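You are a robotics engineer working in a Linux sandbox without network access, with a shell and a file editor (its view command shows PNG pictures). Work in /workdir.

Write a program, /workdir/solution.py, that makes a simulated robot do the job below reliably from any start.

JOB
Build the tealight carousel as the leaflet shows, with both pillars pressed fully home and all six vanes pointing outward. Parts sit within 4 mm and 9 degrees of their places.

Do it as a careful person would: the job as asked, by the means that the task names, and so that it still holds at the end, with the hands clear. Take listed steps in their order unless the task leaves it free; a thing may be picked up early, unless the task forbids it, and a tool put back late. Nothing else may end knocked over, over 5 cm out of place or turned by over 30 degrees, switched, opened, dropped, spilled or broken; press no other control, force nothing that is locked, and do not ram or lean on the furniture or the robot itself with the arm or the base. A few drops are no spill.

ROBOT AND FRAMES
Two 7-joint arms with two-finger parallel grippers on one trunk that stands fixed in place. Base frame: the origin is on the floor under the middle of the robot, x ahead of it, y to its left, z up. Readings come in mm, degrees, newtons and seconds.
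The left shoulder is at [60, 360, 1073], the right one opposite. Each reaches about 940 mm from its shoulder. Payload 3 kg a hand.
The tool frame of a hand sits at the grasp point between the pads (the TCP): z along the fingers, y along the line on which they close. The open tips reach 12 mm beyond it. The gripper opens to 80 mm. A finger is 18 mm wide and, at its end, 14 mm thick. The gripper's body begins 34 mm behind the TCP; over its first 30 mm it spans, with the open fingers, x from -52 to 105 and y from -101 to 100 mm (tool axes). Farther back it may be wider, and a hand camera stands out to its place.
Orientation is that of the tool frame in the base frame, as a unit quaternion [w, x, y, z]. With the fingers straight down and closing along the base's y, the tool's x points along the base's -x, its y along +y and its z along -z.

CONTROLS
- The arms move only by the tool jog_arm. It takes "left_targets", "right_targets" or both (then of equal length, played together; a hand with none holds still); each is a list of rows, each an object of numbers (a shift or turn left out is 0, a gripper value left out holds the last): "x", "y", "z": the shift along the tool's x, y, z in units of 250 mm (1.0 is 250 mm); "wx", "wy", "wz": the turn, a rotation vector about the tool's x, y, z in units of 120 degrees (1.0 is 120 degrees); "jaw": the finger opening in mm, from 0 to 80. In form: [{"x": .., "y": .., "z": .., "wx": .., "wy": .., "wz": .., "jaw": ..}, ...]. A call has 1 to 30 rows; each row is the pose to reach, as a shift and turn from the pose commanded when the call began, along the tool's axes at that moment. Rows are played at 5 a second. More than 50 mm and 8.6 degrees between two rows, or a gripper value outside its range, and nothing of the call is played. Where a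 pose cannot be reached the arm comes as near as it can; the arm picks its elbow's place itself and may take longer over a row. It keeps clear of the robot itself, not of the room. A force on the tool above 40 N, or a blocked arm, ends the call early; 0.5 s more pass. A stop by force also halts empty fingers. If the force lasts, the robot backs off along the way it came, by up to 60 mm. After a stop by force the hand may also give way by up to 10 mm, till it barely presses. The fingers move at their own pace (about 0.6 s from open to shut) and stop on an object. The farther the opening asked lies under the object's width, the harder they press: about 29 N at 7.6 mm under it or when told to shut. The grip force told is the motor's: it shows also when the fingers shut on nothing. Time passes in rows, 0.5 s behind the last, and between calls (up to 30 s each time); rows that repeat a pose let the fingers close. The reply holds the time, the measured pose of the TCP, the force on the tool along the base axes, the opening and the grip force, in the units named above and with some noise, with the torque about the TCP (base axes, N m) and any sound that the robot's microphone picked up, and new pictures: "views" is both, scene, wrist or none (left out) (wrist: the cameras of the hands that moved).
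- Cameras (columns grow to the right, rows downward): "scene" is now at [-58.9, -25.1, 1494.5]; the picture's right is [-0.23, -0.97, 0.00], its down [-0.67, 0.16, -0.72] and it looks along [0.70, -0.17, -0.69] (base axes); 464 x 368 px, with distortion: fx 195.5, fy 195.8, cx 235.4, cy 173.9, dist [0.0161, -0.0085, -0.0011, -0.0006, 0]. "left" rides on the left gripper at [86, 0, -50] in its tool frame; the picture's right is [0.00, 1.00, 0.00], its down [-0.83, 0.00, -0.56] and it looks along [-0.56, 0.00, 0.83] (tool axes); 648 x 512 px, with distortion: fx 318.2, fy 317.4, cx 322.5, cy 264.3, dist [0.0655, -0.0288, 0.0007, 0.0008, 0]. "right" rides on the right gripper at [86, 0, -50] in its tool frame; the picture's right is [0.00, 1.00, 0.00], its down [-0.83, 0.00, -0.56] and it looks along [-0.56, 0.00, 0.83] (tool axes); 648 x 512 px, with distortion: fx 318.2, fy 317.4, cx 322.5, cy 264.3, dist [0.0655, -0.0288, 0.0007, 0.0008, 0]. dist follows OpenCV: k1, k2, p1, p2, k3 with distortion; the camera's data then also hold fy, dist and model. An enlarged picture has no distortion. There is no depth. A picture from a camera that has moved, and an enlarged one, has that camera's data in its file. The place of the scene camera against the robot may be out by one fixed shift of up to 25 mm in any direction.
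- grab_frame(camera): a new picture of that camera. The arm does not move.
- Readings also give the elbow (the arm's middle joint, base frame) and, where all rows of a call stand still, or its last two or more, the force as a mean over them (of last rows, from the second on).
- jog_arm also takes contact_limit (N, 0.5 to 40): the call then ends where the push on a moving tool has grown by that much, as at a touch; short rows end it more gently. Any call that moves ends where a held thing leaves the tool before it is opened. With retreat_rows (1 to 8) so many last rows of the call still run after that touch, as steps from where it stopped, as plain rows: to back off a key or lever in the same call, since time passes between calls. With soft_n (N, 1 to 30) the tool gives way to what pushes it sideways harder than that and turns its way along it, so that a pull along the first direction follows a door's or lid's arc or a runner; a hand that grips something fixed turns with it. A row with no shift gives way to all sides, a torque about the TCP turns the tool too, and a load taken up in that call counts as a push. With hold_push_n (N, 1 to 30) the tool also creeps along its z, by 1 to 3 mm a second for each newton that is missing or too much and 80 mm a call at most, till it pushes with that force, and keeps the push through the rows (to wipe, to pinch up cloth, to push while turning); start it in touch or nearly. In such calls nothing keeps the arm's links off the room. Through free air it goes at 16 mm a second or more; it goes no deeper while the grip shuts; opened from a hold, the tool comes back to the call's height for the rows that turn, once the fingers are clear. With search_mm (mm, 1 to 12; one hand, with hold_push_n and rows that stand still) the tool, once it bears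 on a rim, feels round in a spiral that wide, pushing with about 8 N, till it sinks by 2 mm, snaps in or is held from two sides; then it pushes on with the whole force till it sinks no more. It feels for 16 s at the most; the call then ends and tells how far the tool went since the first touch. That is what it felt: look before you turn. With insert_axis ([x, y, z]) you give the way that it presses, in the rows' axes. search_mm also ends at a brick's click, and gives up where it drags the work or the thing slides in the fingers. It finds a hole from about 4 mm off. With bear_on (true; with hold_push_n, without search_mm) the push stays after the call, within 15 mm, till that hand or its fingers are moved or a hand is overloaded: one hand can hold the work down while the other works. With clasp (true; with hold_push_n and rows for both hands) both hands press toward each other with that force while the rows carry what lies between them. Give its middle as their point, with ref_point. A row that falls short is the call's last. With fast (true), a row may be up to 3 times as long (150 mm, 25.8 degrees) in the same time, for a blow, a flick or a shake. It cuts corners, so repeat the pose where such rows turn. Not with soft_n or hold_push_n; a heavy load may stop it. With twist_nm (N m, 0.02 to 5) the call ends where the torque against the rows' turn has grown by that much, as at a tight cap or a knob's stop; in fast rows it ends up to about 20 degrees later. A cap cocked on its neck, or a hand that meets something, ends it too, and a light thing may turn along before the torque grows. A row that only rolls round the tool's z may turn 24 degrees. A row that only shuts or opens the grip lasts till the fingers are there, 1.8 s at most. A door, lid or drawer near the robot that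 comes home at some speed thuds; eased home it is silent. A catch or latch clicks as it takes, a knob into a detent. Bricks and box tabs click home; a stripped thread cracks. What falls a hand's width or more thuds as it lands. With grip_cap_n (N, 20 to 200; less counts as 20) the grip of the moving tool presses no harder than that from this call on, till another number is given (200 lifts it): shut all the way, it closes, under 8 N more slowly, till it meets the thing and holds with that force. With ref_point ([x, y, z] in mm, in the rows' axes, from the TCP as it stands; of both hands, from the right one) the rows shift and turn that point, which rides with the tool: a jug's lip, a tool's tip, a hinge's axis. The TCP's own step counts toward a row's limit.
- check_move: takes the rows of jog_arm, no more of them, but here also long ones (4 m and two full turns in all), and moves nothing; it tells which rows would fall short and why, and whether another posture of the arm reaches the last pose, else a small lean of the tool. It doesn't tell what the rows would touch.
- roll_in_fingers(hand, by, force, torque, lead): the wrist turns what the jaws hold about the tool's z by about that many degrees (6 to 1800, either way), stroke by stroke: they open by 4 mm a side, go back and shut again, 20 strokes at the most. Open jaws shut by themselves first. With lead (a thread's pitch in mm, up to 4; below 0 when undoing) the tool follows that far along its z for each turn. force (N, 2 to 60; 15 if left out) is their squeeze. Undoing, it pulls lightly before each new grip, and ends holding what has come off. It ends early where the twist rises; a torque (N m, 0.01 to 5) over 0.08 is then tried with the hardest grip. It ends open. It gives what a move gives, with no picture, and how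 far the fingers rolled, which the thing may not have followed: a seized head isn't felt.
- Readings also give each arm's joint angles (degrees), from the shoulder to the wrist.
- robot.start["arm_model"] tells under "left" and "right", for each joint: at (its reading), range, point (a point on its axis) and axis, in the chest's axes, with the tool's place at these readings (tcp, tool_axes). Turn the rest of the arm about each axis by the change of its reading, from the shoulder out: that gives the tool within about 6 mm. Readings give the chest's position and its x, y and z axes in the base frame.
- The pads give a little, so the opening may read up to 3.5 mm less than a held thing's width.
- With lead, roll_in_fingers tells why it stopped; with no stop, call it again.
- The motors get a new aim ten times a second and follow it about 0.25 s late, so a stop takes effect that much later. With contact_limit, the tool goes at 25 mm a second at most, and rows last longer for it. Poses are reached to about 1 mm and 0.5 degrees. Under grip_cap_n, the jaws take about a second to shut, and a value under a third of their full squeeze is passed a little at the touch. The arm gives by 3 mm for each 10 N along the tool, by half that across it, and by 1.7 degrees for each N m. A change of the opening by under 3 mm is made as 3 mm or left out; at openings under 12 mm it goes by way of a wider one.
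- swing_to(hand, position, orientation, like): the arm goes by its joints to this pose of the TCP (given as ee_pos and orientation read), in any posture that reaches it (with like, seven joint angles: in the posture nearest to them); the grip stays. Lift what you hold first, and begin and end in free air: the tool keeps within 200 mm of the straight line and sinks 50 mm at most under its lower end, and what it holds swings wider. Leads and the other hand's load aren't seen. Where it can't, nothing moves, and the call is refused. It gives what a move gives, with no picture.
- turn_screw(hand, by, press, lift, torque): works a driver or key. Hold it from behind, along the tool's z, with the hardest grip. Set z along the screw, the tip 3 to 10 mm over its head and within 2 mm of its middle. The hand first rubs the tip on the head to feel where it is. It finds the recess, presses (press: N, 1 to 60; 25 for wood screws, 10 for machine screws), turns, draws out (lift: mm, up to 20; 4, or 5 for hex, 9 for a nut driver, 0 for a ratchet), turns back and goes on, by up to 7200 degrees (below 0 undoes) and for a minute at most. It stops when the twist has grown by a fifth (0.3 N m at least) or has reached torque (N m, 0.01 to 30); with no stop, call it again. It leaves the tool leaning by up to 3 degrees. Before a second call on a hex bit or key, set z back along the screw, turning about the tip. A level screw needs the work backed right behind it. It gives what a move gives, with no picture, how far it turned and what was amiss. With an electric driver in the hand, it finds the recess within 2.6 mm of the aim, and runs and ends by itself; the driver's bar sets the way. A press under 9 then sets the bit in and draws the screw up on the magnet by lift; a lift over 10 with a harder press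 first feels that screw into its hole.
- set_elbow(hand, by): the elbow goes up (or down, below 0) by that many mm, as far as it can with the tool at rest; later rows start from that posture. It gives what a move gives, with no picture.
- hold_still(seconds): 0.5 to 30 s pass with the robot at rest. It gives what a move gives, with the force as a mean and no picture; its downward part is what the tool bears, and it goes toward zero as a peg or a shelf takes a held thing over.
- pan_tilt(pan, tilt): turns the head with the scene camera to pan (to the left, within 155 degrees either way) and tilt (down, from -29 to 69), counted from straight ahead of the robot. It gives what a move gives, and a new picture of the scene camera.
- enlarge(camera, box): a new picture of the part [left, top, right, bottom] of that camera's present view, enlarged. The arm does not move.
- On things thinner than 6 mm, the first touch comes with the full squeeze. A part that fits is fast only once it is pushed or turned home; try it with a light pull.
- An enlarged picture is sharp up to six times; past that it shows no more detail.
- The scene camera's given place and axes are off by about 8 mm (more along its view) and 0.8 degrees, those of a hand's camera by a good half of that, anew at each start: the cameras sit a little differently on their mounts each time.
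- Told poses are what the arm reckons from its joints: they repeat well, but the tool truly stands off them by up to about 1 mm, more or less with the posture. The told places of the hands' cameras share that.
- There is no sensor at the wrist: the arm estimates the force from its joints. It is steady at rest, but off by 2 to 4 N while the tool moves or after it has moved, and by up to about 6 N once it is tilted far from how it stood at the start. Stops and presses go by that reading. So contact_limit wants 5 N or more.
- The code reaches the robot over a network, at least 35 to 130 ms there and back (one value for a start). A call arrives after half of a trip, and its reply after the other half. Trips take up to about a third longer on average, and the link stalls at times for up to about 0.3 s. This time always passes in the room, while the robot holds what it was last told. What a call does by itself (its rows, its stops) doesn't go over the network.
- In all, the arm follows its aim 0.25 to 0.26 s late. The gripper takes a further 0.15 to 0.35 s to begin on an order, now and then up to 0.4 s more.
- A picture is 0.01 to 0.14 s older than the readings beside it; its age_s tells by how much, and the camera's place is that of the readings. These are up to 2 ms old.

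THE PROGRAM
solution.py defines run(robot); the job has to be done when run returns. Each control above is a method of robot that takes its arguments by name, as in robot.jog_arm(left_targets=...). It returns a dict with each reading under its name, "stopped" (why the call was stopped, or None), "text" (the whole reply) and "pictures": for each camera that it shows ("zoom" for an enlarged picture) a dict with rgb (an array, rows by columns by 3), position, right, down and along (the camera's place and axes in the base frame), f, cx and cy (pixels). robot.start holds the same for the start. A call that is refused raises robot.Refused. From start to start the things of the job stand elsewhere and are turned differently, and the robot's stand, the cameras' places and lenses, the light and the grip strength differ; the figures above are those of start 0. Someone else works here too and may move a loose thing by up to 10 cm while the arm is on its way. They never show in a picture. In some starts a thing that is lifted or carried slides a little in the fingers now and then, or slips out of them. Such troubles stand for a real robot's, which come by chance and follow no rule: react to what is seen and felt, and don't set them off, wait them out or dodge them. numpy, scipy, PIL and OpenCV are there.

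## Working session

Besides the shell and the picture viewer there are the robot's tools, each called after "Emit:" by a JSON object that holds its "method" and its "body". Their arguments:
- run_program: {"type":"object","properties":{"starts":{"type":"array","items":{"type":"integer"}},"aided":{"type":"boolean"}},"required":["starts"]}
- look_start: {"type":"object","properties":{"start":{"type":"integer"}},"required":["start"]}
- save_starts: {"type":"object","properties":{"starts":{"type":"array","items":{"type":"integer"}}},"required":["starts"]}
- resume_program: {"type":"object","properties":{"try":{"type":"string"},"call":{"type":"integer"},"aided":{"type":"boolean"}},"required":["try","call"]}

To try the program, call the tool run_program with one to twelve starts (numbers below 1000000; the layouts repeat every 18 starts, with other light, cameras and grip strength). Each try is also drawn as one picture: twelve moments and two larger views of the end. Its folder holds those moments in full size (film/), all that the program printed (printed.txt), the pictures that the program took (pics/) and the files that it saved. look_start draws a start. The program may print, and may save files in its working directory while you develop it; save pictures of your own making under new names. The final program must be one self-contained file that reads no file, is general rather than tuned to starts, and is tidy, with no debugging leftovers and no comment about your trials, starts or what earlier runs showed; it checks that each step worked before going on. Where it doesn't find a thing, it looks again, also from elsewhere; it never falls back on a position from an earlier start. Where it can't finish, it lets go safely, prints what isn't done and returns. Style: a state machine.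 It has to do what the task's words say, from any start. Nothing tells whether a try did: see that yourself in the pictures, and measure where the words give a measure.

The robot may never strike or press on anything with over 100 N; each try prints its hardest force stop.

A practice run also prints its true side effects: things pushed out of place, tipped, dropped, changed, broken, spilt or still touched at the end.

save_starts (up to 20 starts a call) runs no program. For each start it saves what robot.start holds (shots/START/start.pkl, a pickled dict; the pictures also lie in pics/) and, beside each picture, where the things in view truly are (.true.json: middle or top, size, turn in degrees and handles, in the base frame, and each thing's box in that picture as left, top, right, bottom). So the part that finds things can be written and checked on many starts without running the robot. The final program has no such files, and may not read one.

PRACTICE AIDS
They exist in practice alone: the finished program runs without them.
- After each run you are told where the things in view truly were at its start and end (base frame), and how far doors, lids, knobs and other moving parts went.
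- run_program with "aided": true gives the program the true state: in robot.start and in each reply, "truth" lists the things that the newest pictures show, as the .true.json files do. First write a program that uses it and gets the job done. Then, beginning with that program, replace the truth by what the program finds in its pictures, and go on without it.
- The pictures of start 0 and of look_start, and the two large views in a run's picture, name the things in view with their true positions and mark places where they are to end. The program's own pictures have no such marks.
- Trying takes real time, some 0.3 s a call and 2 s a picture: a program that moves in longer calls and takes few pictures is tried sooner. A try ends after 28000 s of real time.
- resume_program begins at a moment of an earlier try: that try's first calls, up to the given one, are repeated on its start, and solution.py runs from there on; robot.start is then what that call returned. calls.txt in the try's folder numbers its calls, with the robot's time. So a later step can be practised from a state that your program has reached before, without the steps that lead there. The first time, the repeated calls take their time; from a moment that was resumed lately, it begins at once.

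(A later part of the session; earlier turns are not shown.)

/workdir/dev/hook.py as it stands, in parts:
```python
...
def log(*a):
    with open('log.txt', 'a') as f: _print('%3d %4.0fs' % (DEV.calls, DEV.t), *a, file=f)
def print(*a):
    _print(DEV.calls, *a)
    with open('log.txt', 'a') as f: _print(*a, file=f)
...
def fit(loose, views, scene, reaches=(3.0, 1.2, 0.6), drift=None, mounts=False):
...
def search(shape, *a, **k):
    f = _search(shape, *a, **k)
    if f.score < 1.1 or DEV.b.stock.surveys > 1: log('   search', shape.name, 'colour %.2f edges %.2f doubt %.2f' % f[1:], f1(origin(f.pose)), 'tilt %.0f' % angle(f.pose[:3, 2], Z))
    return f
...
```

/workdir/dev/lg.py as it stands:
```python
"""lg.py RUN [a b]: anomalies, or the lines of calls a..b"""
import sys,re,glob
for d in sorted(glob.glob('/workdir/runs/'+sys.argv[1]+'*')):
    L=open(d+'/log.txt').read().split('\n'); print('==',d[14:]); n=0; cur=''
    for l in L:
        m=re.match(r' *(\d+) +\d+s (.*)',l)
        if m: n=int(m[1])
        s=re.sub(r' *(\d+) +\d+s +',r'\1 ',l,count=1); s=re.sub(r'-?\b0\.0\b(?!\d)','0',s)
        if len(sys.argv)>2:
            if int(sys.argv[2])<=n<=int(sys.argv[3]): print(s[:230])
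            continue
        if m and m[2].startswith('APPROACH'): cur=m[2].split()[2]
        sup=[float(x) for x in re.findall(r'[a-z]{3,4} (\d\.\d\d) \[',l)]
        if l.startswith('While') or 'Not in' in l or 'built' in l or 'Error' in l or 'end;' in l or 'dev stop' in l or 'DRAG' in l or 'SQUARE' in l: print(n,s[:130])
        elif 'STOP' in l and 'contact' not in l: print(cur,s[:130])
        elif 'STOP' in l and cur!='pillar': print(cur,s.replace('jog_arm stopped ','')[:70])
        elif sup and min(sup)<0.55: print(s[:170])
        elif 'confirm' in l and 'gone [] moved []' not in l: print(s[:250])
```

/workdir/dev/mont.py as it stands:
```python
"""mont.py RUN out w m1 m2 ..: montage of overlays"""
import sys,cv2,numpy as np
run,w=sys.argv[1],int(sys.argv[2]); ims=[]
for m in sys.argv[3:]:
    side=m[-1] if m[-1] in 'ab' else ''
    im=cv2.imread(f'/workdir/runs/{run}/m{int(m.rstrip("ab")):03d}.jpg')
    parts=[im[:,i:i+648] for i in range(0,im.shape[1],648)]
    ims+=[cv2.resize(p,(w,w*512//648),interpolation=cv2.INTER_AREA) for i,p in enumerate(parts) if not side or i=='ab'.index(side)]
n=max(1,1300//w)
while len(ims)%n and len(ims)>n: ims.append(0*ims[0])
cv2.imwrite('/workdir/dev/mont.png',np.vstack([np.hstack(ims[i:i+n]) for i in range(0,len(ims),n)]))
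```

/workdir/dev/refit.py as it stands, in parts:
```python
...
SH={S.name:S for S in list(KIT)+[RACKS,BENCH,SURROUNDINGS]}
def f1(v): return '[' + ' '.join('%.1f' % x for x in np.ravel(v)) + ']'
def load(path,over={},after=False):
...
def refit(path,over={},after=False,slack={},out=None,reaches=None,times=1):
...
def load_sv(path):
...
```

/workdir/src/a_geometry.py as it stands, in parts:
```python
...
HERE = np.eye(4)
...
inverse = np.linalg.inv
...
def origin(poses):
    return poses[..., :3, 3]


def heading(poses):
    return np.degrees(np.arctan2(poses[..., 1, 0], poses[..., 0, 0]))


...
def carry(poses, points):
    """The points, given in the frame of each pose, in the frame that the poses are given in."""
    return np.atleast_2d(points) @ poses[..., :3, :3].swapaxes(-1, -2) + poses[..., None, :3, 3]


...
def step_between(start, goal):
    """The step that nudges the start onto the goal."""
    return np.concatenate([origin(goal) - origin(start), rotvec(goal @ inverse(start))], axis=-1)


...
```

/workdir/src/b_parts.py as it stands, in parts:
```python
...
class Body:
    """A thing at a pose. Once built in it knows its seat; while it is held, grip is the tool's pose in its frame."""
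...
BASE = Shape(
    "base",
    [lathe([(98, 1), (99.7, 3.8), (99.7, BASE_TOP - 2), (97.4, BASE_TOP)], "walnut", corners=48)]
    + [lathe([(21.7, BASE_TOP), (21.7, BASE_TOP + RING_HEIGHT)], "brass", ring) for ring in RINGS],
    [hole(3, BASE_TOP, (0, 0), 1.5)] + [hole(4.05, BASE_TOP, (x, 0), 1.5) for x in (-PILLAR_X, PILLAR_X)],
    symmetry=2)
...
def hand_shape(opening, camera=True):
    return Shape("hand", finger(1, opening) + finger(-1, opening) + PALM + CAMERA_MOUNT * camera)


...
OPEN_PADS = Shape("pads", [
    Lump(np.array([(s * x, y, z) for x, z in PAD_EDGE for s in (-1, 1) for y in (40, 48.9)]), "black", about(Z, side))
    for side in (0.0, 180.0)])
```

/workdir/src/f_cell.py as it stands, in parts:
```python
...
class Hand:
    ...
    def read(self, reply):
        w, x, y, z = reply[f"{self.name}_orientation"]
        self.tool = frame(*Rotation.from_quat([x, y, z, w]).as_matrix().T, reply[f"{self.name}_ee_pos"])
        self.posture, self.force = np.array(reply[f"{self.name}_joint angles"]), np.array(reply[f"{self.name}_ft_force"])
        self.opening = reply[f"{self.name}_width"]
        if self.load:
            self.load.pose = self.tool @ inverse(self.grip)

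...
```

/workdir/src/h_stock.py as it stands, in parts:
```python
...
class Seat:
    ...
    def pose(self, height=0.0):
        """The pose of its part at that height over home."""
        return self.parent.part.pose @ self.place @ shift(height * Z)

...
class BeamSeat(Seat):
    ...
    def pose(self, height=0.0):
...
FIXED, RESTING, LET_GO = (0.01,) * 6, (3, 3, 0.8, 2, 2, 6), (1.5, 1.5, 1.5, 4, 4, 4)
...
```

```bash
cd /workdir; grep -h "parts" runs/021_*/log.txt | awk '$1<30'; python3 dev/lg.py 021_start12 0 60 | cut -c1-160; python3 - <<'EOF'
import pickle,glob,numpy as np
np.set_printoptions(precision=1,suppress=True)
from scipy.spatial.transform import Rotation as R
for d in sorted(glob.glob('/workdir/runs/02[01]_*')):
    cp=pickle.load(open(sorted(glob.glob(d+'/cp*.pkl'))[0],'rb'))
    print(d[-8:],[(m[:3,3],R.from_matrix(m[:3,:3]).as_rotvec(degrees=True),c.round(2).tolist()) for m,c in cp['hands']])
EOF
python3 dev/mont.py 021_start12 648 46
```

```text
 27   41s    parts 20 seated 1 top 739.6 [794.8 -25.1 739.6]
 27   41s    parts 20 seated 1 top 740.3 [794.8 -25.3 740.3]
 27   40s    parts 20 seated 1 top 740.1 [795.5 25.0 740.1]
 27   38s    parts 20 seated 1 top 739.1 [794.8 -25.0 739.1]
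 27   40s    parts 20 seated 1 top 740.2 [795.1 -26.1 740.2]
 27   40s    parts 20 seated 1 top 739.6 [794.9 -25.0 739.6]
== 021_start12
0 SURVEY 
27 parts 20 seated 1 top 740.1 [795.5 25.0 740.1]
27 APPROACH right tealight cost 1.2 at [769.5 -24.5 760.3] tilt 10 w 38.0 skew [0 0 0] part tilt 1
31 m001 teal 0.94 [-0.2 0.5 1.6 -0.2 -1.3 -0.6] misfit [99.4 -23.9 0.3] drift 
36 m002 teal 0.78 [0.9 0 -0.6 0.1 0.6 0] misfit [98.5 15.6 0.6] drift 
36 INSERT right cost 0.4 opening 36.7
42 m003 base 0.89 [0.1 0.8 -0.1 0 0 0.2] | teal 0.72 [0.2 0 -0.2 0 0.1 0] misfit [2.6 28.3 0.6] drift [-1.0 -1.2 0.7]
43 slide right off [-0.8 -1.3 0.6 0.3 0.1 0.1] F [0.3 -0.1 0.1] [-0.7 0 0.8]
46 m004 base 0.72 [0.2 0.7 0.1 0 0 -0.1] | teal 0.63 [-0.4 0.1 0.3 0 -0.1 0] misfit [1.7 9.0 0.4] drift [-0.7 -1.1 0.7]
47 slide right off [-0.1 0.9 -0.8 -0.1 0.1 -0.3] F [-0.5 0.2 0.6] [-0.6 -0.2 0.4]
50 m005 base 0.73 [-0.2 0.2 -0.1 0 0 0] | teal 0.62 [0.1 0 -0.1 0 0 0] misfit [0.5 7.9 0.1] drift [-0.9 -0.9 0.4]
51 slide right off [0.1 -0.4 0.3 -0.1 0.6 0.1] F [-0.5 -0.2 0.5] [-0.7 -0.2 1.2]
56 m006 base 0.83 [-0.3 -0.9 -0.2 0 0 0] | teal 0.81 [-0.2 -1.2 0.2 0.3 -0.7 0.1] misfit [0.7 -0.1 0.2] drift [-1.5 -1.1 0.1]
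56 APPROACH right tealight cost 1.8 at [625.9 -20.9 760.0] tilt 20 w 38.0 skew [0 0 0] part tilt 1
0_start0 [(array([ 2.5,  2.6, -6.5]), array([ 0.2,  0.2, -0.4]), [0.0, 0.11999999731779099]), (array([ 4.1,  2.8, -7.2]), array([-0.2, -0.1, -0.5]), [0.05000000074505806, 0.10999999940395355])]
_start11 [(array([0.7, 1.6, 6. ]), array([ 0.2, -0.3, -0.5]), [-0.009999999776482582, 0.11999999731779099]), (array([1.9, 0.6, 2.5]), array([-0.4,  0.3,  0.4]), [0.009999999776482582, 0.10000000149011612])]
_start10 [(array([-2.8, -2.3, -2.8]), array([-0.6,  0.3,  0.2]), [0.019999999552965164, 0.1599999964237213]), (array([-2.3,  3.5,  6.1]), array([-0.1, -0.1, -0.2]), [0.019999999552965164, 0.11999999731779099])]
_start11 [(array([0.7, 1.6, 6. ]), array([ 0.2, -0.3, -0.5]), [-0.009999999776482582, 0.11999999731779099]), (array([1.9, 0.6, 2.6]), array([-0.4,  0.3,  0.4]), [0.009999999776482582, 0.10000000149011612])]
_start12 [(array([ 1.4, -0.4,  2. ]), array([ 0.2, -0. ,  0.1]), [0.05000000074505806, 0.15000000596046448]), (array([-3.9,  0.4,  4.4]), array([-0.3,  0.6,  0.2]), [-0.019999999552965164, 0.15000000596046448])]
_start16 [(array([ 3.8,  3.4, -2.6]), array([ 0.2,  0.2, -0.3]), [0.019999999552965164, 0.12999999523162842]), (array([2.2, 2.2, 2.7]), array([ 0.3,  0.1, -0.3]), [0.0, 0.14000000059604645])]
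1_start6 [(array([ 0.9, -2.6,  4.5]), array([-0. , -0. ,  0.2]), [-0.009999999776482582, 0.09000000357627869]), (array([  1.9,   2.4, -10.8]), array([ 0.2, -0.1,  0.6]), [-0.05999999865889549, 0.07000000029802322])]
1_start7 [(array([ 0.6, -1.8,  0.9]), array([ 0.5, -0.2, -0.6]), [0.009999999776482582, 0.11999999731779099]), (array([-3.4,  0.7, -0.5]), array([-0.5,  0.5,  0.1]), [0.019999999552965164, 0.12999999523162842])]
```

View /workdir/dev/mont.png

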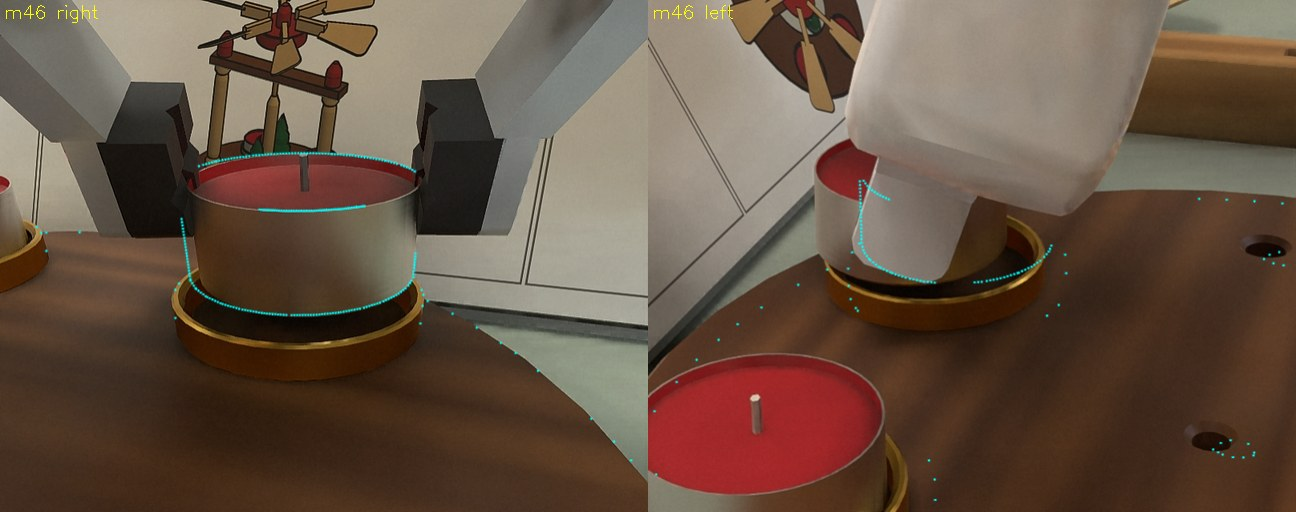

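```bash
cd /workdir; cat dev/refit.py | head -40; cat dev/t9.py | head -40
```

```text
import glob,pickle,sys
exec('\n\n'.join(open(f).read() for f in sorted(glob.glob('/workdir/src/*.py'))))
np.set_printoptions(precision=1,suppress=True,linewidth=200)
SH={S.name:S for S in list(KIT)+[RACKS,BENCH,SURROUNDINGS]}
def f1(v): return '[' + ' '.join('%.1f' % x for x in np.ravel(v)) + ']'
def load(path,over={},after=False):
    d=pickle.load(open(path,'rb')); S=dict(SH,**over); loose={}
    for n,before,grip,sl,aft in d['loose']:
        b=Body(S[n],aft if after else before); b.grip=grip; loose[b]=sl
    scene=[Body(S[n],p) for n,p in d['scene']]+list(loose); views=[]
    for v in d['views']:
        bl=[Body(hand_shape(round(o),h!=v['hand']),t) for h,t,o in d['hands']]
        views.append(View(dict(rgb=cv2.imdecode(v['jpg'],1),f=v['f'],cx=v['cx'],cy=v['cy']),v['pose'],v['hand'],v['cast'],bl))
    return loose,views,scene,d
def refit(path,over={},after=False,slack={},out=None,reaches=None,times=1):
    loose,views,scene,d=load(path,over,after); before={b:b.pose for b in loose}; piv={b:b.pivot for b in loose}
    loose={b:slack.get(b.shape.name,s) for b,s in loose.items()}
    for _ in range(times): sup=fit(loose,views,scene,reaches or d['reaches'],d['drift'])[0]
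    txt=' | '.join('%s %.2f %s'%(b.shape.name[:4],sup[b],f1(step_between(HERE,inverse(piv[b])@b.pose@inverse(before[b])@piv[b]))) for b in loose)
    if out:
        ims=[]
        for v in views:
            v.pose=v.fitted; im=np.clip(v.rgb[...,::-1]*1.2,0,255).astype('u1').copy()
            for b in loose:
                pts=outline(b,v,scene,200)[0]
                if len(pts):
                    for x,y in v.project(carry(b.pose,pts))[0]: cv2.circle(im,(int(x*16),int(y*16)),8,(255,255,0),-1,cv2.LINE_AA,4)
            ims.append(cv2.resize(im[::-1,::-1],(648,512)))
        cv2.imwrite(out,np.hstack(ims))
    return txt,sup,loose
class Fake:
    Refused=Exception
    def __init__(s,start): s.start=start
def load_sv(path):
    d=pickle.load(open(path,'rb')); cp=d['cp']; b=Builder(Fake(cp['start'])); c=b.cell
    c.fixtures=[Body(S,cp['anchor']) for S in (RACKS,BENCH,SURROUNDINGS)]; c.top=cp['anchor'][2,3]; c.parts=[Body(SH[n],p) for n,p in cp['parts']]
    for s,(i,pr) in zip(b.seats,cp['seats']): s.fill(None if i is None else c.parts[i]); s.pressed=pr
    views=[]
    for v in d['views']:
        bl=[Body(SH[n] if n in SH else Shape(n,[Lump(x) for x in L]),p) for n,p,L in v['blockers']]
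# offline: whole first survey on stored pictures
exec(open('/workdir/dev/lib.py').read())
cal=pickle.load(open('dev/cal18.pkl','rb'))
NAME={v:k for k,v in UP.items()}; NAME.update({VANE:'vane',TURNTABLE:'turntable'})
class R: pass
for s in map(int,sys.argv[1:]):
    r=R(); r.start=pickle.load(open(f'shots/{s}/start.pkl','rb')); cell=Cell(r); st=Stock(cell,leaflet()); T=truth(s)
    vs=survey(s); t0=time.time()
    if s==0: print([(v.hand,origin(v.tool).round(),round(heading(v.tool))) for v in vs])
    fwd=[v for v in vs if abs(abs(heading(v.tool))-180)<5 and v.tool[0,3]<700]; rest=[v for v in vs if v not in fwd]
    def ov(looks,anchor):
        if looks is FIRST_LOOKS: return list(fwd)
        for v in rest: h=getattr(cell,v.hand); v.pose=v.pose@h.mount_error; v.cast=h.cast
        print(s,'after first',*[step_between(HERE,inverse(cal[s][0][h.name])@h.mount_error) for h in cell.hands],round(time.time()-t0))
        return list(rest)
    st.overlook=ov; st.survey()
    print('   final',*[step_between(HERE,inverse(cal[s][0][h.name])@h.mount_error) for h in cell.hands],origin(cell.fixtures[0].pose),len(cell.parts),round(time.time()-t0),
      'err',max(min([length(b.centre-t['centre']) for t in T if t['name']==NAME.get(b.shape)]) for b in cell.parts if b.shape in NAME and b.shape is not VANE).round(1))
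    area=origin(cell.fixtures[0].pose)[:2] + np.array([(-260, -620), (185, 200)])
    print('   extra',{S.name[:4]:round(search(S,vs,cell.at_rest(),area,cell.fixtures[0].pose).score,2) for S in KIT},flush=True)
    pickle.dump([(b.shape.name,b.pose) for b in [cell.fixtures[0]]+cell.parts],open(f'dev/lay{s}.pkl','wb'))
```

```bash
cd /workdir; cat > dev/t20.py <<'EOF'
exec(open('/workdir/dev/refit.py').read())
run=sys.argv[1]
b,views=load_sv(sorted(glob.glob(f'runs/{run}/sv*.pkl'))[1])[:2]
cp=pickle.load(open(sorted(glob.glob(f'runs/{run}/cp*.pkl'))[0],'rb'))
print([(n[:4],f1(carry(p,SH[n].centre))) for n,p in cp['parts'] if n in('base','tealight','tree','finial','hub')])
# per-view correction against the base and what sits on it
for m in map(int,sys.argv[2:]):
    loose,vs,scene,d=load(f'runs/{run}/m{m:03d}.pkl',after=True)
    base=[x for x in scene if x.shape is BASE][0]; base.pose=[p for n,p in cp['parts'] if n=='base'][0]
    out=[]
    for v in vs:
        p0=base.pose; s=fit({base:(3,3,3,.3,.3,1)},[v],scene,(6.,4.,2.,1.,.6),{v.hand:0.01})[0][base]
        out.append('%s %.2f d%s eye%s'%(v.hand[0],s,f1(step_between(p0,base.pose)),f1(origin(v.pose)-origin(p0)))); base.pose=p0
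    print(m,*out)
EOF
tail -8 dev/refit.py; python3 dev/t20.py 021_start12 3 6 11 14 35 37 41 46
```

```text
        im=np.clip(v.rgb[...,::-1]*1.1,0,255).astype('u1').copy()
        for b in bodies:
            pts=outline(b,v,scene,120)[0]
            if len(pts):
                for x,y in v.project(carry(b.pose,pts))[0]: cv2.circle(im,(int(x*16),int(y*16)),6,(255,255,0),-1,cv2.LINE_AA,4)
        ims.append(cv2.resize(im[::-1,::-1],(648,512)))
    ims+=[ims[0]*0]*(-len(ims)%cols)
    cv2.imwrite(out,np.vstack([np.hstack(ims[i:i+cols]) for i in range(0,len(ims),cols)]))
[('base', '[823.4 -162.3 755.7]'), ('hub', '[662.5 107.9 759.3]'), ('teal', '[580.8 137.6 747.5]'), ('teal', '[769.5 -23.1 748.4]'), ('teal', '[668.3 -124.9 749.0]'), ('teal', '[625.5 -18.1 748.5]'), ('fini', '[728.9 -296.9 753.4]'), ('fini', '[616.6 -524.3 753.6]'), ('tree', '[609.8 40.9 771.8]'), ('tree', '[777.6 67.3 771.6]')]
3 r 0.90 d[-0.2 0.5 -0.1 0.0 -0.0 0.1] eye[-80.2 -46.9 104.6] l 0.83 d[2.5 3.0 -0.9 0.0 -0.1 0.2] eye[-265.4 265.3 116.9]
6 r 0.99 d[-0.3 0.2 0.2 0.0 -0.0 0.1] eye[-82.6 -58.7 130.9] l 0.89 d[3.5 2.1 -0.9 0.2 -0.0 0.2] eye[-265.4 265.3 116.9]
11 r 0.00 d[0.0 0.0 0.0 0.0 -0.0 0.0] eye[-72.3 -142.6 77.4]
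14 r 0.00 d[0.0 0.0 0.0 0.0 -0.0 0.0] eye[-71.9 -131.5 80.9]
35 r 0.95 d[-0.1 0.4 -0.2 0.0 -0.1 -0.0] eye[-102.2 -116.1 99.7] l 0.79 d[0.3 4.4 -2.6 -0.0 0.0 0.1] eye[-377.6 38.9 137.2]
37 r 0.93 d[-0.4 0.4 0.0 0.0 -0.0 0.1] eye[-104.4 -120.4 144.4] l 0.88 d[0.5 4.5 -2.6 0.0 -0.0 0.2] eye[-377.5 39.0 137.3]
41 r 0.88 d[0.2 0.6 0.2 0.0 -0.0 -0.1] eye[-31.2 -67.3 94.2] l 0.89 d[4.9 1.9 1.2 -0.0 -0.1 0.1] eye[-31.7 238.6 167.9]
46 r 0.37 d[0.2 0.3 0.5 0.0 -0.0 -0.0] eye[-28.2 -68.3 68.6] l 0.67 d[4.8 2.2 1.3 -0.0 -0.0 0.1] eye[-31.7 238.5 168.0]
```

```bash
cd /workdir; sed -n 40,46p dev/refit.py; cat > dev/t21.py <<'EOF'
exec(open('/workdir/dev/refit.py').read())
run=sys.argv[1]
cp=pickle.load(open(sorted(glob.glob(f'runs/{run}/cp*.pkl'))[0],'rb'))
for path in sorted(glob.glob(f'runs/{run}/sv*.pkl'))[:2]:
    b,views=load_sv(path)[:2]; c=b.cell; d=pickle.load(open(path,'rb'))
    print(path,[f1(step_between(HERE,m)) for m,_ in d['cp']['hands']],[f1(step_between(HERE,m)) for m,_ in cp['hands']])
    if not c.parts: c.parts=[Body(SH[n],p) for n,p in cp['parts']]
    for v in views:
        if v.hand!='left': continue
        tool=v.blockers[0].pose; v.pads=Body(OPEN_PADS,tool); v.blockers[0]=Body(hand_shape(80,False),tool)
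        s=fit({x:FIXED for x in c.parts+[c.fixtures[0]]},[v],c.scene(),(6.,3.,1.5),{'left':4.})[0]
        e=step_between(HERE,inverse(v.pose)@v.fitted)
        s2=fit({v.pads:FIXED},[v],[],(3.,1.5,1.),{'left':.01})[0]
        print(f1(origin(tool)),round(heading(tool)),'corr',f1(e),'pads %.2f'%s2[v.pads],'base %.2f'%max(s[x] for x in s if x.shape is BASE))
EOF
python3 dev/t21.py 021_start12
```

```text
        bl=[Body(SH[n] if n in SH else Shape(n,[Lump(x) for x in L]),p) for n,p,L in v['blockers']]
        views.append(View(dict(rgb=cv2.imdecode(v['jpg'],1),f=v['f'],cx=v['cx'],cy=v['cy']),v['pose'],v['hand'],v['cast'],bl))
    for i in d['held']: c.parts[i].grip=HERE; c.right.load=c.parts[i]
    return b,views
def sheet(views,bodies,scene,out='/workdir/pics/m.png',cols=3):
    ims=[]
    for v in views:
runs/021_start12/sv027.pkl ['[1.4 -0.3 1.9 0.4 -0.1 0.0]', '[-3.7 0.7 4.3 -0.0 0.4 0.1]'] ['[1.4 -0.4 2.0 0.2 -0.0 0.1]', '[-3.9 0.4 4.4 -0.3 0.6 0.2]']
[639.7 181.1 1050.1] -180 corr [0.1 -0.6 -0.3 -0.3 0.1 0.0] pads 0.93 base 0.84
[639.7 1.1 1050.7] 180 corr [-1.0 -0.7 -0.7 -0.4 0.2 0.1] pads 0.94 base 0.90
[799.4 179.3 1047.3] 0 corr [1.8 -0.3 -0.0 -0.3 -0.2 -0.0] pads 0.92 base 0.90
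[758.8 148.8 1047.8] 90 corr [-0.1 0.7 0.4 0.0 0.0 0.0] pads 0.92 base 0.88
runs/021_start12/sv181.pkl ['[1.4 -0.4 2.0 0.2 -0.0 0.1]', '[-3.9 0.4 4.4 -0.3 0.6 0.2]'] ['[1.4 -0.4 2.0 0.2 -0.0 0.1]', '[-3.9 0.4 4.4 -0.3 0.6 0.2]']
[620.0 198.7 1050.2] 176 corr [0.1 -0.6 -0.4 -0.1 0.0 -0.0] pads 0.92 base 0.82
[638.3 15.7 1050.1] -175 corr [-0.7 -0.8 -0.9 -0.2 0.2 0.0] pads 0.93 base 0.82
[794.9 171.2 1049.7] 17 corr [2.3 0.4 0.0 -0.0 -0.3 -0.1] pads 0.88 base 0.88
[781.4 166.4 1050.2] 112 corr [-1.4 1.2 0.3 0.2 0.1 0.1] pads 0.88 base 0.79
```

```bash
cd /workdir; cat > dev/t22.py <<'EOF'
exec(open('/workdir/dev/refit.py').read())
run=sys.argv[1]
cp=pickle.load(open(sorted(glob.glob(f'runs/{run}/cp*.pkl'))[0],'rb')); P=[p for n,p in cp['parts'] if n=='base'][0]
V=[]; base=Body(BASE,P); seen=set()
for f in sorted(glob.glob(f'runs/{run}/m*.pkl')):
    loose,vs,scene,d=load(f,after=True)
    if not any(x.shape is BASE for x in loose): continue
    for v in vs:
        key=tuple(origin(v.pose).round(-1))
        if v.hand=='left' and key not in seen:
            seen.add(key); v.blockers+=[x for x in scene if x.shape is not BASE]; V.append(v)
            p0=base.pose; s=fit({base:(3,3,3,.1,.1,.1)},[v],[base],(6.,4.,2.,1.,.6),{v.hand:0.01})[0][base]
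            T=d['hands'][0][1]; loc=carry(inverse(v.pose),origin(P))[0]
            print(f[-8:-4],'%.2f'%s,'d',f1(step_between(p0,base.pose)[:3]),'in cam',f1((origin(base.pose)-origin(p0))@v.pose[:3,:3]),'at',f1(loc),'tool',f1(origin(T)),'z',f1(T[:3,2]*10),'x',f1(T[:3,0]*10)); base.pose=p0
s,e=fit({base:FIXED},V,[base],(6.,4.,2.,1.,.6),{'left':0.01},mounts=True)
print(s[base],f1(step_between(HERE,e['left'])))
EOF
python3 dev/t22.py 021_start12;  python3 dev/t22.py 021_start7 | cut -c1-70
```

```text
m003 0.72 d [2.8 2.2 -1.2] in cam [3.7 -0.3 0.6] at [19.9 -50.4 389.3] tool [628.6 41.3 885.0] z [4.1 -6.1 -6.8] x [-6.1 3.7 -7.0]
m028 0.81 d [3.7 2.1 1.7] in cam [4.3 1.2 -0.9] at [-76.4 -59.7 401.0] tool [775.9 126.1 910.8] z [3.1 -6.3 -7.1] x [-2.0 6.9 -7.0]
m033 0.84 d [0.3 4.5 -2.5] in cam [5.1 -0.8 -0.1] at [55.8 -1.6 399.6] tool [542.5 -131.4 891.4] z [5.7 -3.6 -7.4] x [-8.1 -1.2 -5.7]
m041 0.87 d [5.0 1.8 1.1] in cam [5.4 1.0 -0.2] at [-47.7 -131.1 258.1] tool [818.8 -12.7 938.7] z [2.4 -7.0 -6.7] x [-2.0 6.4 -7.4]
m050 1.00 d [3.2 2.1 0.6] in cam [3.7 1.2 -0.0] at [-15.2 -121.7 355.2] tool [736.2 18.6 982.8] z [2.9 -5.2 -8.0] x [-5.8 5.7 -5.8]
m055 0.10 d [1.0 0.1 1.0] in cam [0.6 1.1 0.7] at [-1.0 -193.9 138.2] tool [822.1 -161.2 983.2] z [6.0 -3.6 -7.2] x [-6.2 3.6 -7.0]
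m056 0.12 d [-0.5 0.6 -0.8] in cam [0.3 -1.0 -0.5] at [-1.0 -174.4 134.3] tool [822.0 -161.1 963.3] z [6.0 -3.6 -7.2] x [-6.2 3.6 -7.0]
m068 0.83 d [1.7 3.0 -1.7] in cam [2.9 -2.5 0.5] at [-11.0 -48.4 259.0] tool [701.3 -110.6 883.1] z [6.0 -1.7 -7.8] x [-5.7 6.0 -5.6]
m109 0.72 d [3.0 1.7 0.6] in cam [3.4 0.7 -0.3] at [-35.3 -47.4 382.1] tool [741.4 72.2 925.9] z [2.5 -5.3 -8.1] x [-4.3 6.9 -5.8]
m117 0.21 d [-0.1 0.6 -1.4] in cam [0.1 -1.4 -0.4] at [39.8 -111.1 194.7] tool [705.0 -141.0 890.8] z [6.4 -4.9 -5.9] x [-3.3 5.3 -7.8]
0.5479952840024138 [0.2 2.9 -5.2 0.4 -0.7 -0.1]
m007 0.76 d [-1.3 -0.7 0.7] in cam [1.2 0.4 -1.0] at [0.8 -1.4 431.5] 
m012 0.84 d [-0.1 0.1 1.0] in cam [-0.1 0.9 -0.3] at [-66.7 -52.0 397.
m019 0.73 d [0.2 -0.1 -0.1] in cam [-0.0 -0.0 0.3] at [39.4 -79.2 427.
m024 0.75 d [-0.4 -0.5 1.0] in cam [0.0 1.2 0.0] at [-38.9 -59.5 280.5
m029 0.82 d [-0.3 -0.7 0.1] in cam [-0.5 0.5 0.3] at [-14.5 -32.0 206.
m049 0.94 d [-0.2 -0.2 0.5] in cam [-0.2 0.5 -0.1] at [-69.5 -86.0 300
m055 0.56 d [-0.7 -0.2 0.1] in cam [-0.6 0.4 -0.2] at [17.5 -108.1 161
0.7641804096608557 [1.1 -1.0 0.8 -0.0 -0.2 -0.2]
```

```bash
cd /workdir; python3 dev/lg.py 021_start6 203 216 | cut -c1-160; python3 dev/lg.py 021_start7 27 36 | cut -c1-160;  python3 dev/lg.py 021_start7 672 712 | grep -v STOP | cut -c1-160; python3 dev/lg.py 021_start16 486 492 | cut -c1-160; python3 dev/lg.py 021_start11 118 130 | cut -c1-160; grep -h "hub \[\|turntable \[" runs/021_start16/log.txt; grep " m[0-9]* tree" runs/021_start6/log.txt | tail -2 | cut -c1-30
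```

```text
== 021_start6
203 m032 turn 0.96 [0.6 -0.7 0 0.2 1.5 0.4] drift 
203 APPROACH left tree cost 13.1 at [905.0 101.7 796.3] tilt 31 w 14.8 skew [-24.3 0 0] part tilt 0
207 m033 tree 0.81 [0.3 -0.1 0.2 0.7 0 -0.1] drift 
210 slide left off [-0.1 1.0 -2.2 0 0.2 0] F [-0.1 -2.5 3.3] [-0.6 0 -1.3]
212 m034 tree 0.00 [0 0 0 0 0 0] drift 
213 slide left off [0.3 -0.2 2.0 0 -0.1 0] F [-0.6 -0.1 -1.3] [-0.2 -0.1 3.9]
215 slide left off [-1.2 -0.4 -0.1 0 0 0] F [0.4 0.3 0.5] [-0.7 -0.8 0.3]
While in state 'grasp': the tree doesn't lie in the fingers as it should.
215 RECOVER 
215 SURVEY 
== 021_start7
27 parts 20 seated 1 top 739.6 [794.9 -25.0 739.6]
27 APPROACH left tealight cost 4.6 at [817.6 62.1 760.1] tilt 14 w 38.0 skew [6.1 0 0] part tilt 2
32 m001 teal 1.00 [0.1 0.4 1.6 1.0 -1.0 0.3] drift 
33 slide left off [-0.6 0.8 -0.2 -0.1 0 0.1] F [3.5 -0.1 0.4] [2.2 1.5 0.4]
35 STOP jog_arm stopped in row 6 (left hand): the held thing left the tool
35 slide left off [0.6 -0.7 -3.2 0 -0.2 0] F [2.1 1.4 0.5] [1.6 1.4 -0.1]
While in state 'grasp': the left hand was held up: stopped in row 6 (left hand): the held thing left the tool; the commanded pose is now the measured one.
35 RECOVER 
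35 SURVEY 
While in state 'survey': the left hand has lost its load.
36 RECOVER 
36 SURVEY 
== 021_start7
675 m100 hub 0.67 [1.0 0.2 0.5 0.2 1.2 0.5] | vane 0.97 [-0.3 0.3 0.5 0.4 -0.3 -0.3] misfit [1.7 37.5 1.7] drift [0.4 -0.6 0.6]
679 m101 hub 0.61 [0.1 0 -0.2 0 0 -0.1] | vane 0.95 [0 0 0 0 -0.1 -0.1] misfit [0.8 17.0 0.3] drift [0.4 -0.5 0.5]
683 m102 hub 0.60 [-0.2 0 0 0 0 -0.4] | vane 0.96 [-0.1 0 0 0 -0.1 -0.1] misfit [0.9 16.9 0.7] drift [0.4 -0.4 0.5]
684 slide right off [1.4 0.5 13.7 -0.3 -0.1 0] F [2.1 0.9 1.2] [1.1 1.6 4.8]
685 slide right off [-1.0 0.2 -1.1 0.3 -0.2 0] F [1.1 1.6 4.8] [0.2 1.7 1.0]
688 m103 hub 0.61 [-0.3 0.3 0 0.4 0.6 -0.3] | vane 0.94 [0 0 0 -0.1 0 0] misfit [0.8 15.9 0.8] drift [0.4 -0.3 0.4]
689 slide right off [-0.3 -1.0 0.5 0.1 0 -0.1] F [0.2 1.8 1.0] [-1.0 1.7 1.2]
692 m104 hub 0.64 [0 -0.2 0.1 0 0 0.1] | vane 0.95 [0 0 0 0 0 0] misfit [0.4 17.4 0.3] drift [0.4 -0.5 0.6]
696 m105 hub 0.63 [-0.1 0.1 -0.1 0 0 0] | vane 0.95 [0.1 0 -0.1 0 0 0] misfit [1.0 16.5 0.4] drift [0.4 -0.4 0.5]
697 slide right off [1.2 0.3 13.7 -0.3 0.3 0.2] F [-0.9 1.8 2.4] [0.7 2.2 4.1]
698 slide right off [-0.6 0.3 -1.4 0.2 0 -0.2] F [0.7 2.2 4.1] [-0.7 3.0 0.5]
701 m106 hub 0.65 [-0.1 0.1 0 0 -0.1 -0.4] | vane 0.95 [0 0 0 -0.1 0 0] misfit [1.0 15.7 0.4] drift [0.4 -0.4 0.5]
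705 m107 hub 0.63 [0.1 -0.1 -0.1 0 0 0.3] | vane 0.96 [0 0 0 0 0 0] misfit [1.2 16.7 0.4] drift [0.5 -0.4 0.5]
706 slide right off [1.2 0.4 13.8 0.1 -0.2 -0.1] F [-0.6 2.3 0.2] [-0.3 1.4 3.0]
707 slide right off [-0.3 0.2 -1.0 -0.3 -0.2 -0.2] F [-0.3 1.4 3.0] [1.2 2.6 0.9]
710 m108 hub 0.64 [0 0.2 0.1 0 -0.1 -0.1] | vane 0.96 [0 0 0 0 0 0] misfit [0.7 16.0 0.3] drift [0.6 -0.4 0.6]
711 slide right off [0.3 0.3 13.3 -0.1 0.5 0] F [1.2 2.5 0.9] [-0.4 1.0 1.8]
While in state 'insert': the vane won't go in.
712 RECOVER 
712 SURVEY 
== 021_start16
486 confirm: gone [] moved [('tree', '[0.7 1.8 -0.7 0.6 -0.6 2.9]')]
486 search vane colour 0.87 edges 0.90 doubt 0.00 [856.1 -523.5 742.8] tilt 83
486 parts 20 seated 14 top 739.1 [794.8 -25.0 739.1]
486 APPROACH right vane cost 15.2 at [775.3 -564.2 759.5] tilt 24 w 1.8 skew [-14.4 0 -34.3] part tilt 83
491 m078 vane 0.98 [0.6 0.1 0.8 -0.9 -2.1 1.2] drift 
491 SQUARE_UP 
492 STOP jog_arm stopped in row 13 (right hand): contact
492 slide right off [0 0.6 3.1 0.3 0 -0.2] F [2.4 0.8 -1.7] [3.4 -0.4 0.5]
While in state 'square_up': the right hand was held up: stopped in row 13 (right hand): the force on the tool changed by as much as was asked; the commanded pos
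492 RECOVER 
== 021_start11
122 m019 teal 0.77 [0.3 0.9 0.8 0.2 -0.7 0.3] drift 
123 slide left off [-0.2 0.3 -0.9 0 -0.1 -0.1] F [1.2 -2.5 -0.3] [0.4 -1.3 -2.1]
126 slide left off [-1.7 0 -4.1 -0.2 -0.6 0.3] F [3.5 -2.1 4.5] [1.0 -1.6 -1.3]
129 m020 teal 0.27 [0.3 -0.1 0 -0.1 0.1 0.1] drift 
While in state 'drag': the tealight is not where it was.
129 RECOVER 
1025 1609s    turntable [806.0 -274.1 847.6] tilt 0.1 yaw -178.8
1025 1609s    hub [805.8 -273.6 957.5] tilt 1.2 yaw 25.4
207  327s    m033 tree 0.81 [0
212  335s    m034 tree 0.00 [0
```

```bash
cd /workdir; python3 dev/mont.py 021_start6 430 33 34; cp dev/mont.png /tmp/a.png; python3 dev/mont.py 021_start7 430 1 104; python3 -c "
import cv2,numpy as np
a=cv2.imread('/tmp/a.png');b=cv2.imread('/workdir/dev/mont.png');a=np.hstack([a,0*a[:,:430]]);cv2.imwrite('/workdir/dev/mont.png',np.vstack([a,b]))"
```

```text
(no output)
```

View /workdir/dev/mont.png

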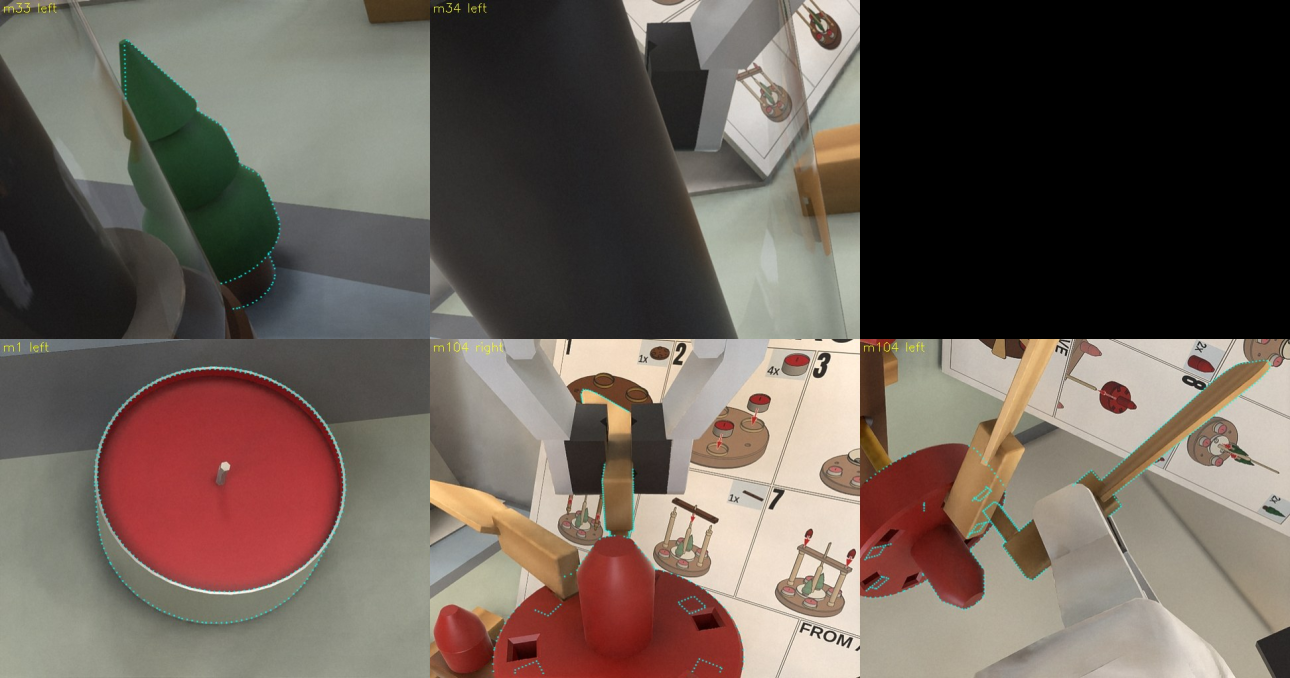

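```bash
cd /workdir; cat > dev/stat.py <<'EOF'
import sys,re,glob,collections,numpy as np
S=collections.defaultdict(list)
for f in sorted(glob.glob('/workdir/runs/'+sys.argv[1]+'*/log.txt')):
    if any(x in f for x in sys.argv[2:]): continue
    for l in open(f):
        if re.search(r' m\d\d\d ',l):
            m=re.findall(r'([a-z]{3,4}) (\d\.\d\d) \[',l); two='drift [' in l
            for i,(n,s) in enumerate(m): S[n,('one' if not two else 'two' if i==len(m)-1 else 'guide')].append(float(s))
for k in sorted(S): print(k,len(S[k]),np.percentile(S[k],[0,5,25,50]).round(2))
EOF
python3 dev/stat.py 021 start12; python3 dev/lg.py 021_start7 640 675 | grep -v slide | cut -c1-170;  grep -h "hub [01]" runs/021_start1[16]/log.txt | grep vane | sed 's/.*hub [01]\.[0-9]* \[//; s/\].*//' | awk '{printf "%s ", $6}'
```

```text
('base', 'guide') 121 [0.52 0.7  0.79 0.84]
('beam', 'one') 8 [0.88 0.88 0.91 0.97]
('beam', 'two') 17 [0.64 0.69 0.88 0.89]
('fini', 'one') 17 [0.8  0.8  0.81 0.85]
('fini', 'two') 25 [0.77 0.79 0.92 0.97]
('hub', 'guide') 74 [0.6  0.63 0.87 0.91]
('hub', 'one') 9 [0.13 0.46 0.96 0.97]
('hub', 'two') 14 [0.91 0.93 0.96 0.97]
('pill', 'guide') 59 [0.8  0.92 0.95 0.98]
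('pill', 'one') 24 [0.88 0.89 0.92 0.93]
('pill', 'two') 35 [0.94 0.95 0.97 0.99]
('teal', 'one') 50 [0.27 0.74 0.8  0.84]
('teal', 'two') 68 [0.46 0.59 0.64 0.7 ]
('tree', 'one') 26 [0.   0.8  0.86 0.9 ]
('tree', 'two') 38 [0.74 0.75 0.8  0.84]
('turn', 'guide') 69 [0.68 0.79 0.95 0.97]
('turn', 'one') 25 [0.59 0.88 0.94 0.97]
('turn', 'two') 19 [0.3  0.39 0.92 0.98]
('vane', 'one') 71 [0.9  0.93 0.95 0.98]
('vane', 'two') 96 [0.88 0.93 0.95 0.97]
== 021_start7
640 m095 vane 0.98 [0.9 0 -0.6 2.0 1.7 -0.1] drift 
640 HAND_OVER right cost 9.5 opening 12.2
649 m096 vane 0.99 [-0.6 0.1 0.6 0.4 -0.2 -0.1] drift [0 0.3 -0.2]
655 m097 vane 1.00 [0.1 -0.3 -0.1 -0.2 0 -0.4] drift 
656 HAND_OVER left cost 5.0 opening 1.6
662 m098 vane 0.98 [0.3 -0.8 -0.5 0 -0.3 0.1] drift [0.6 -0.2 0.4]
668 m099 vane 0.93 [0.4 0.7 -0.7 -0.4 0.6 0.5] drift 
669 INSERT right cost 0.3 opening 6.2
675 m100 hub 0.67 [1.0 0.2 0.5 0.2 1.2 0.5] | vane 0.97 [-0.3 0.3 0.5 0.4 -0.3 -0.3] misfit [1.7 37.5 1.7] drift [0.4 -0.6 0.6]
0.0 -0.0 0.0 -0.2 0.5 -0.2 -0.0 0.6 -0.1 -0.1 0.8 -0.5 0.6 -0.3 0.2 0.4 0.2 -0.1 -0.5 0.1 -0.0 -0.3 -0.2 0.2 -0.0 -0.8 0.7 -0.4 0.4 -0.5 -0.8 -0.6 0.2 0.4 0.4 0.0 0.2 1.3 
```

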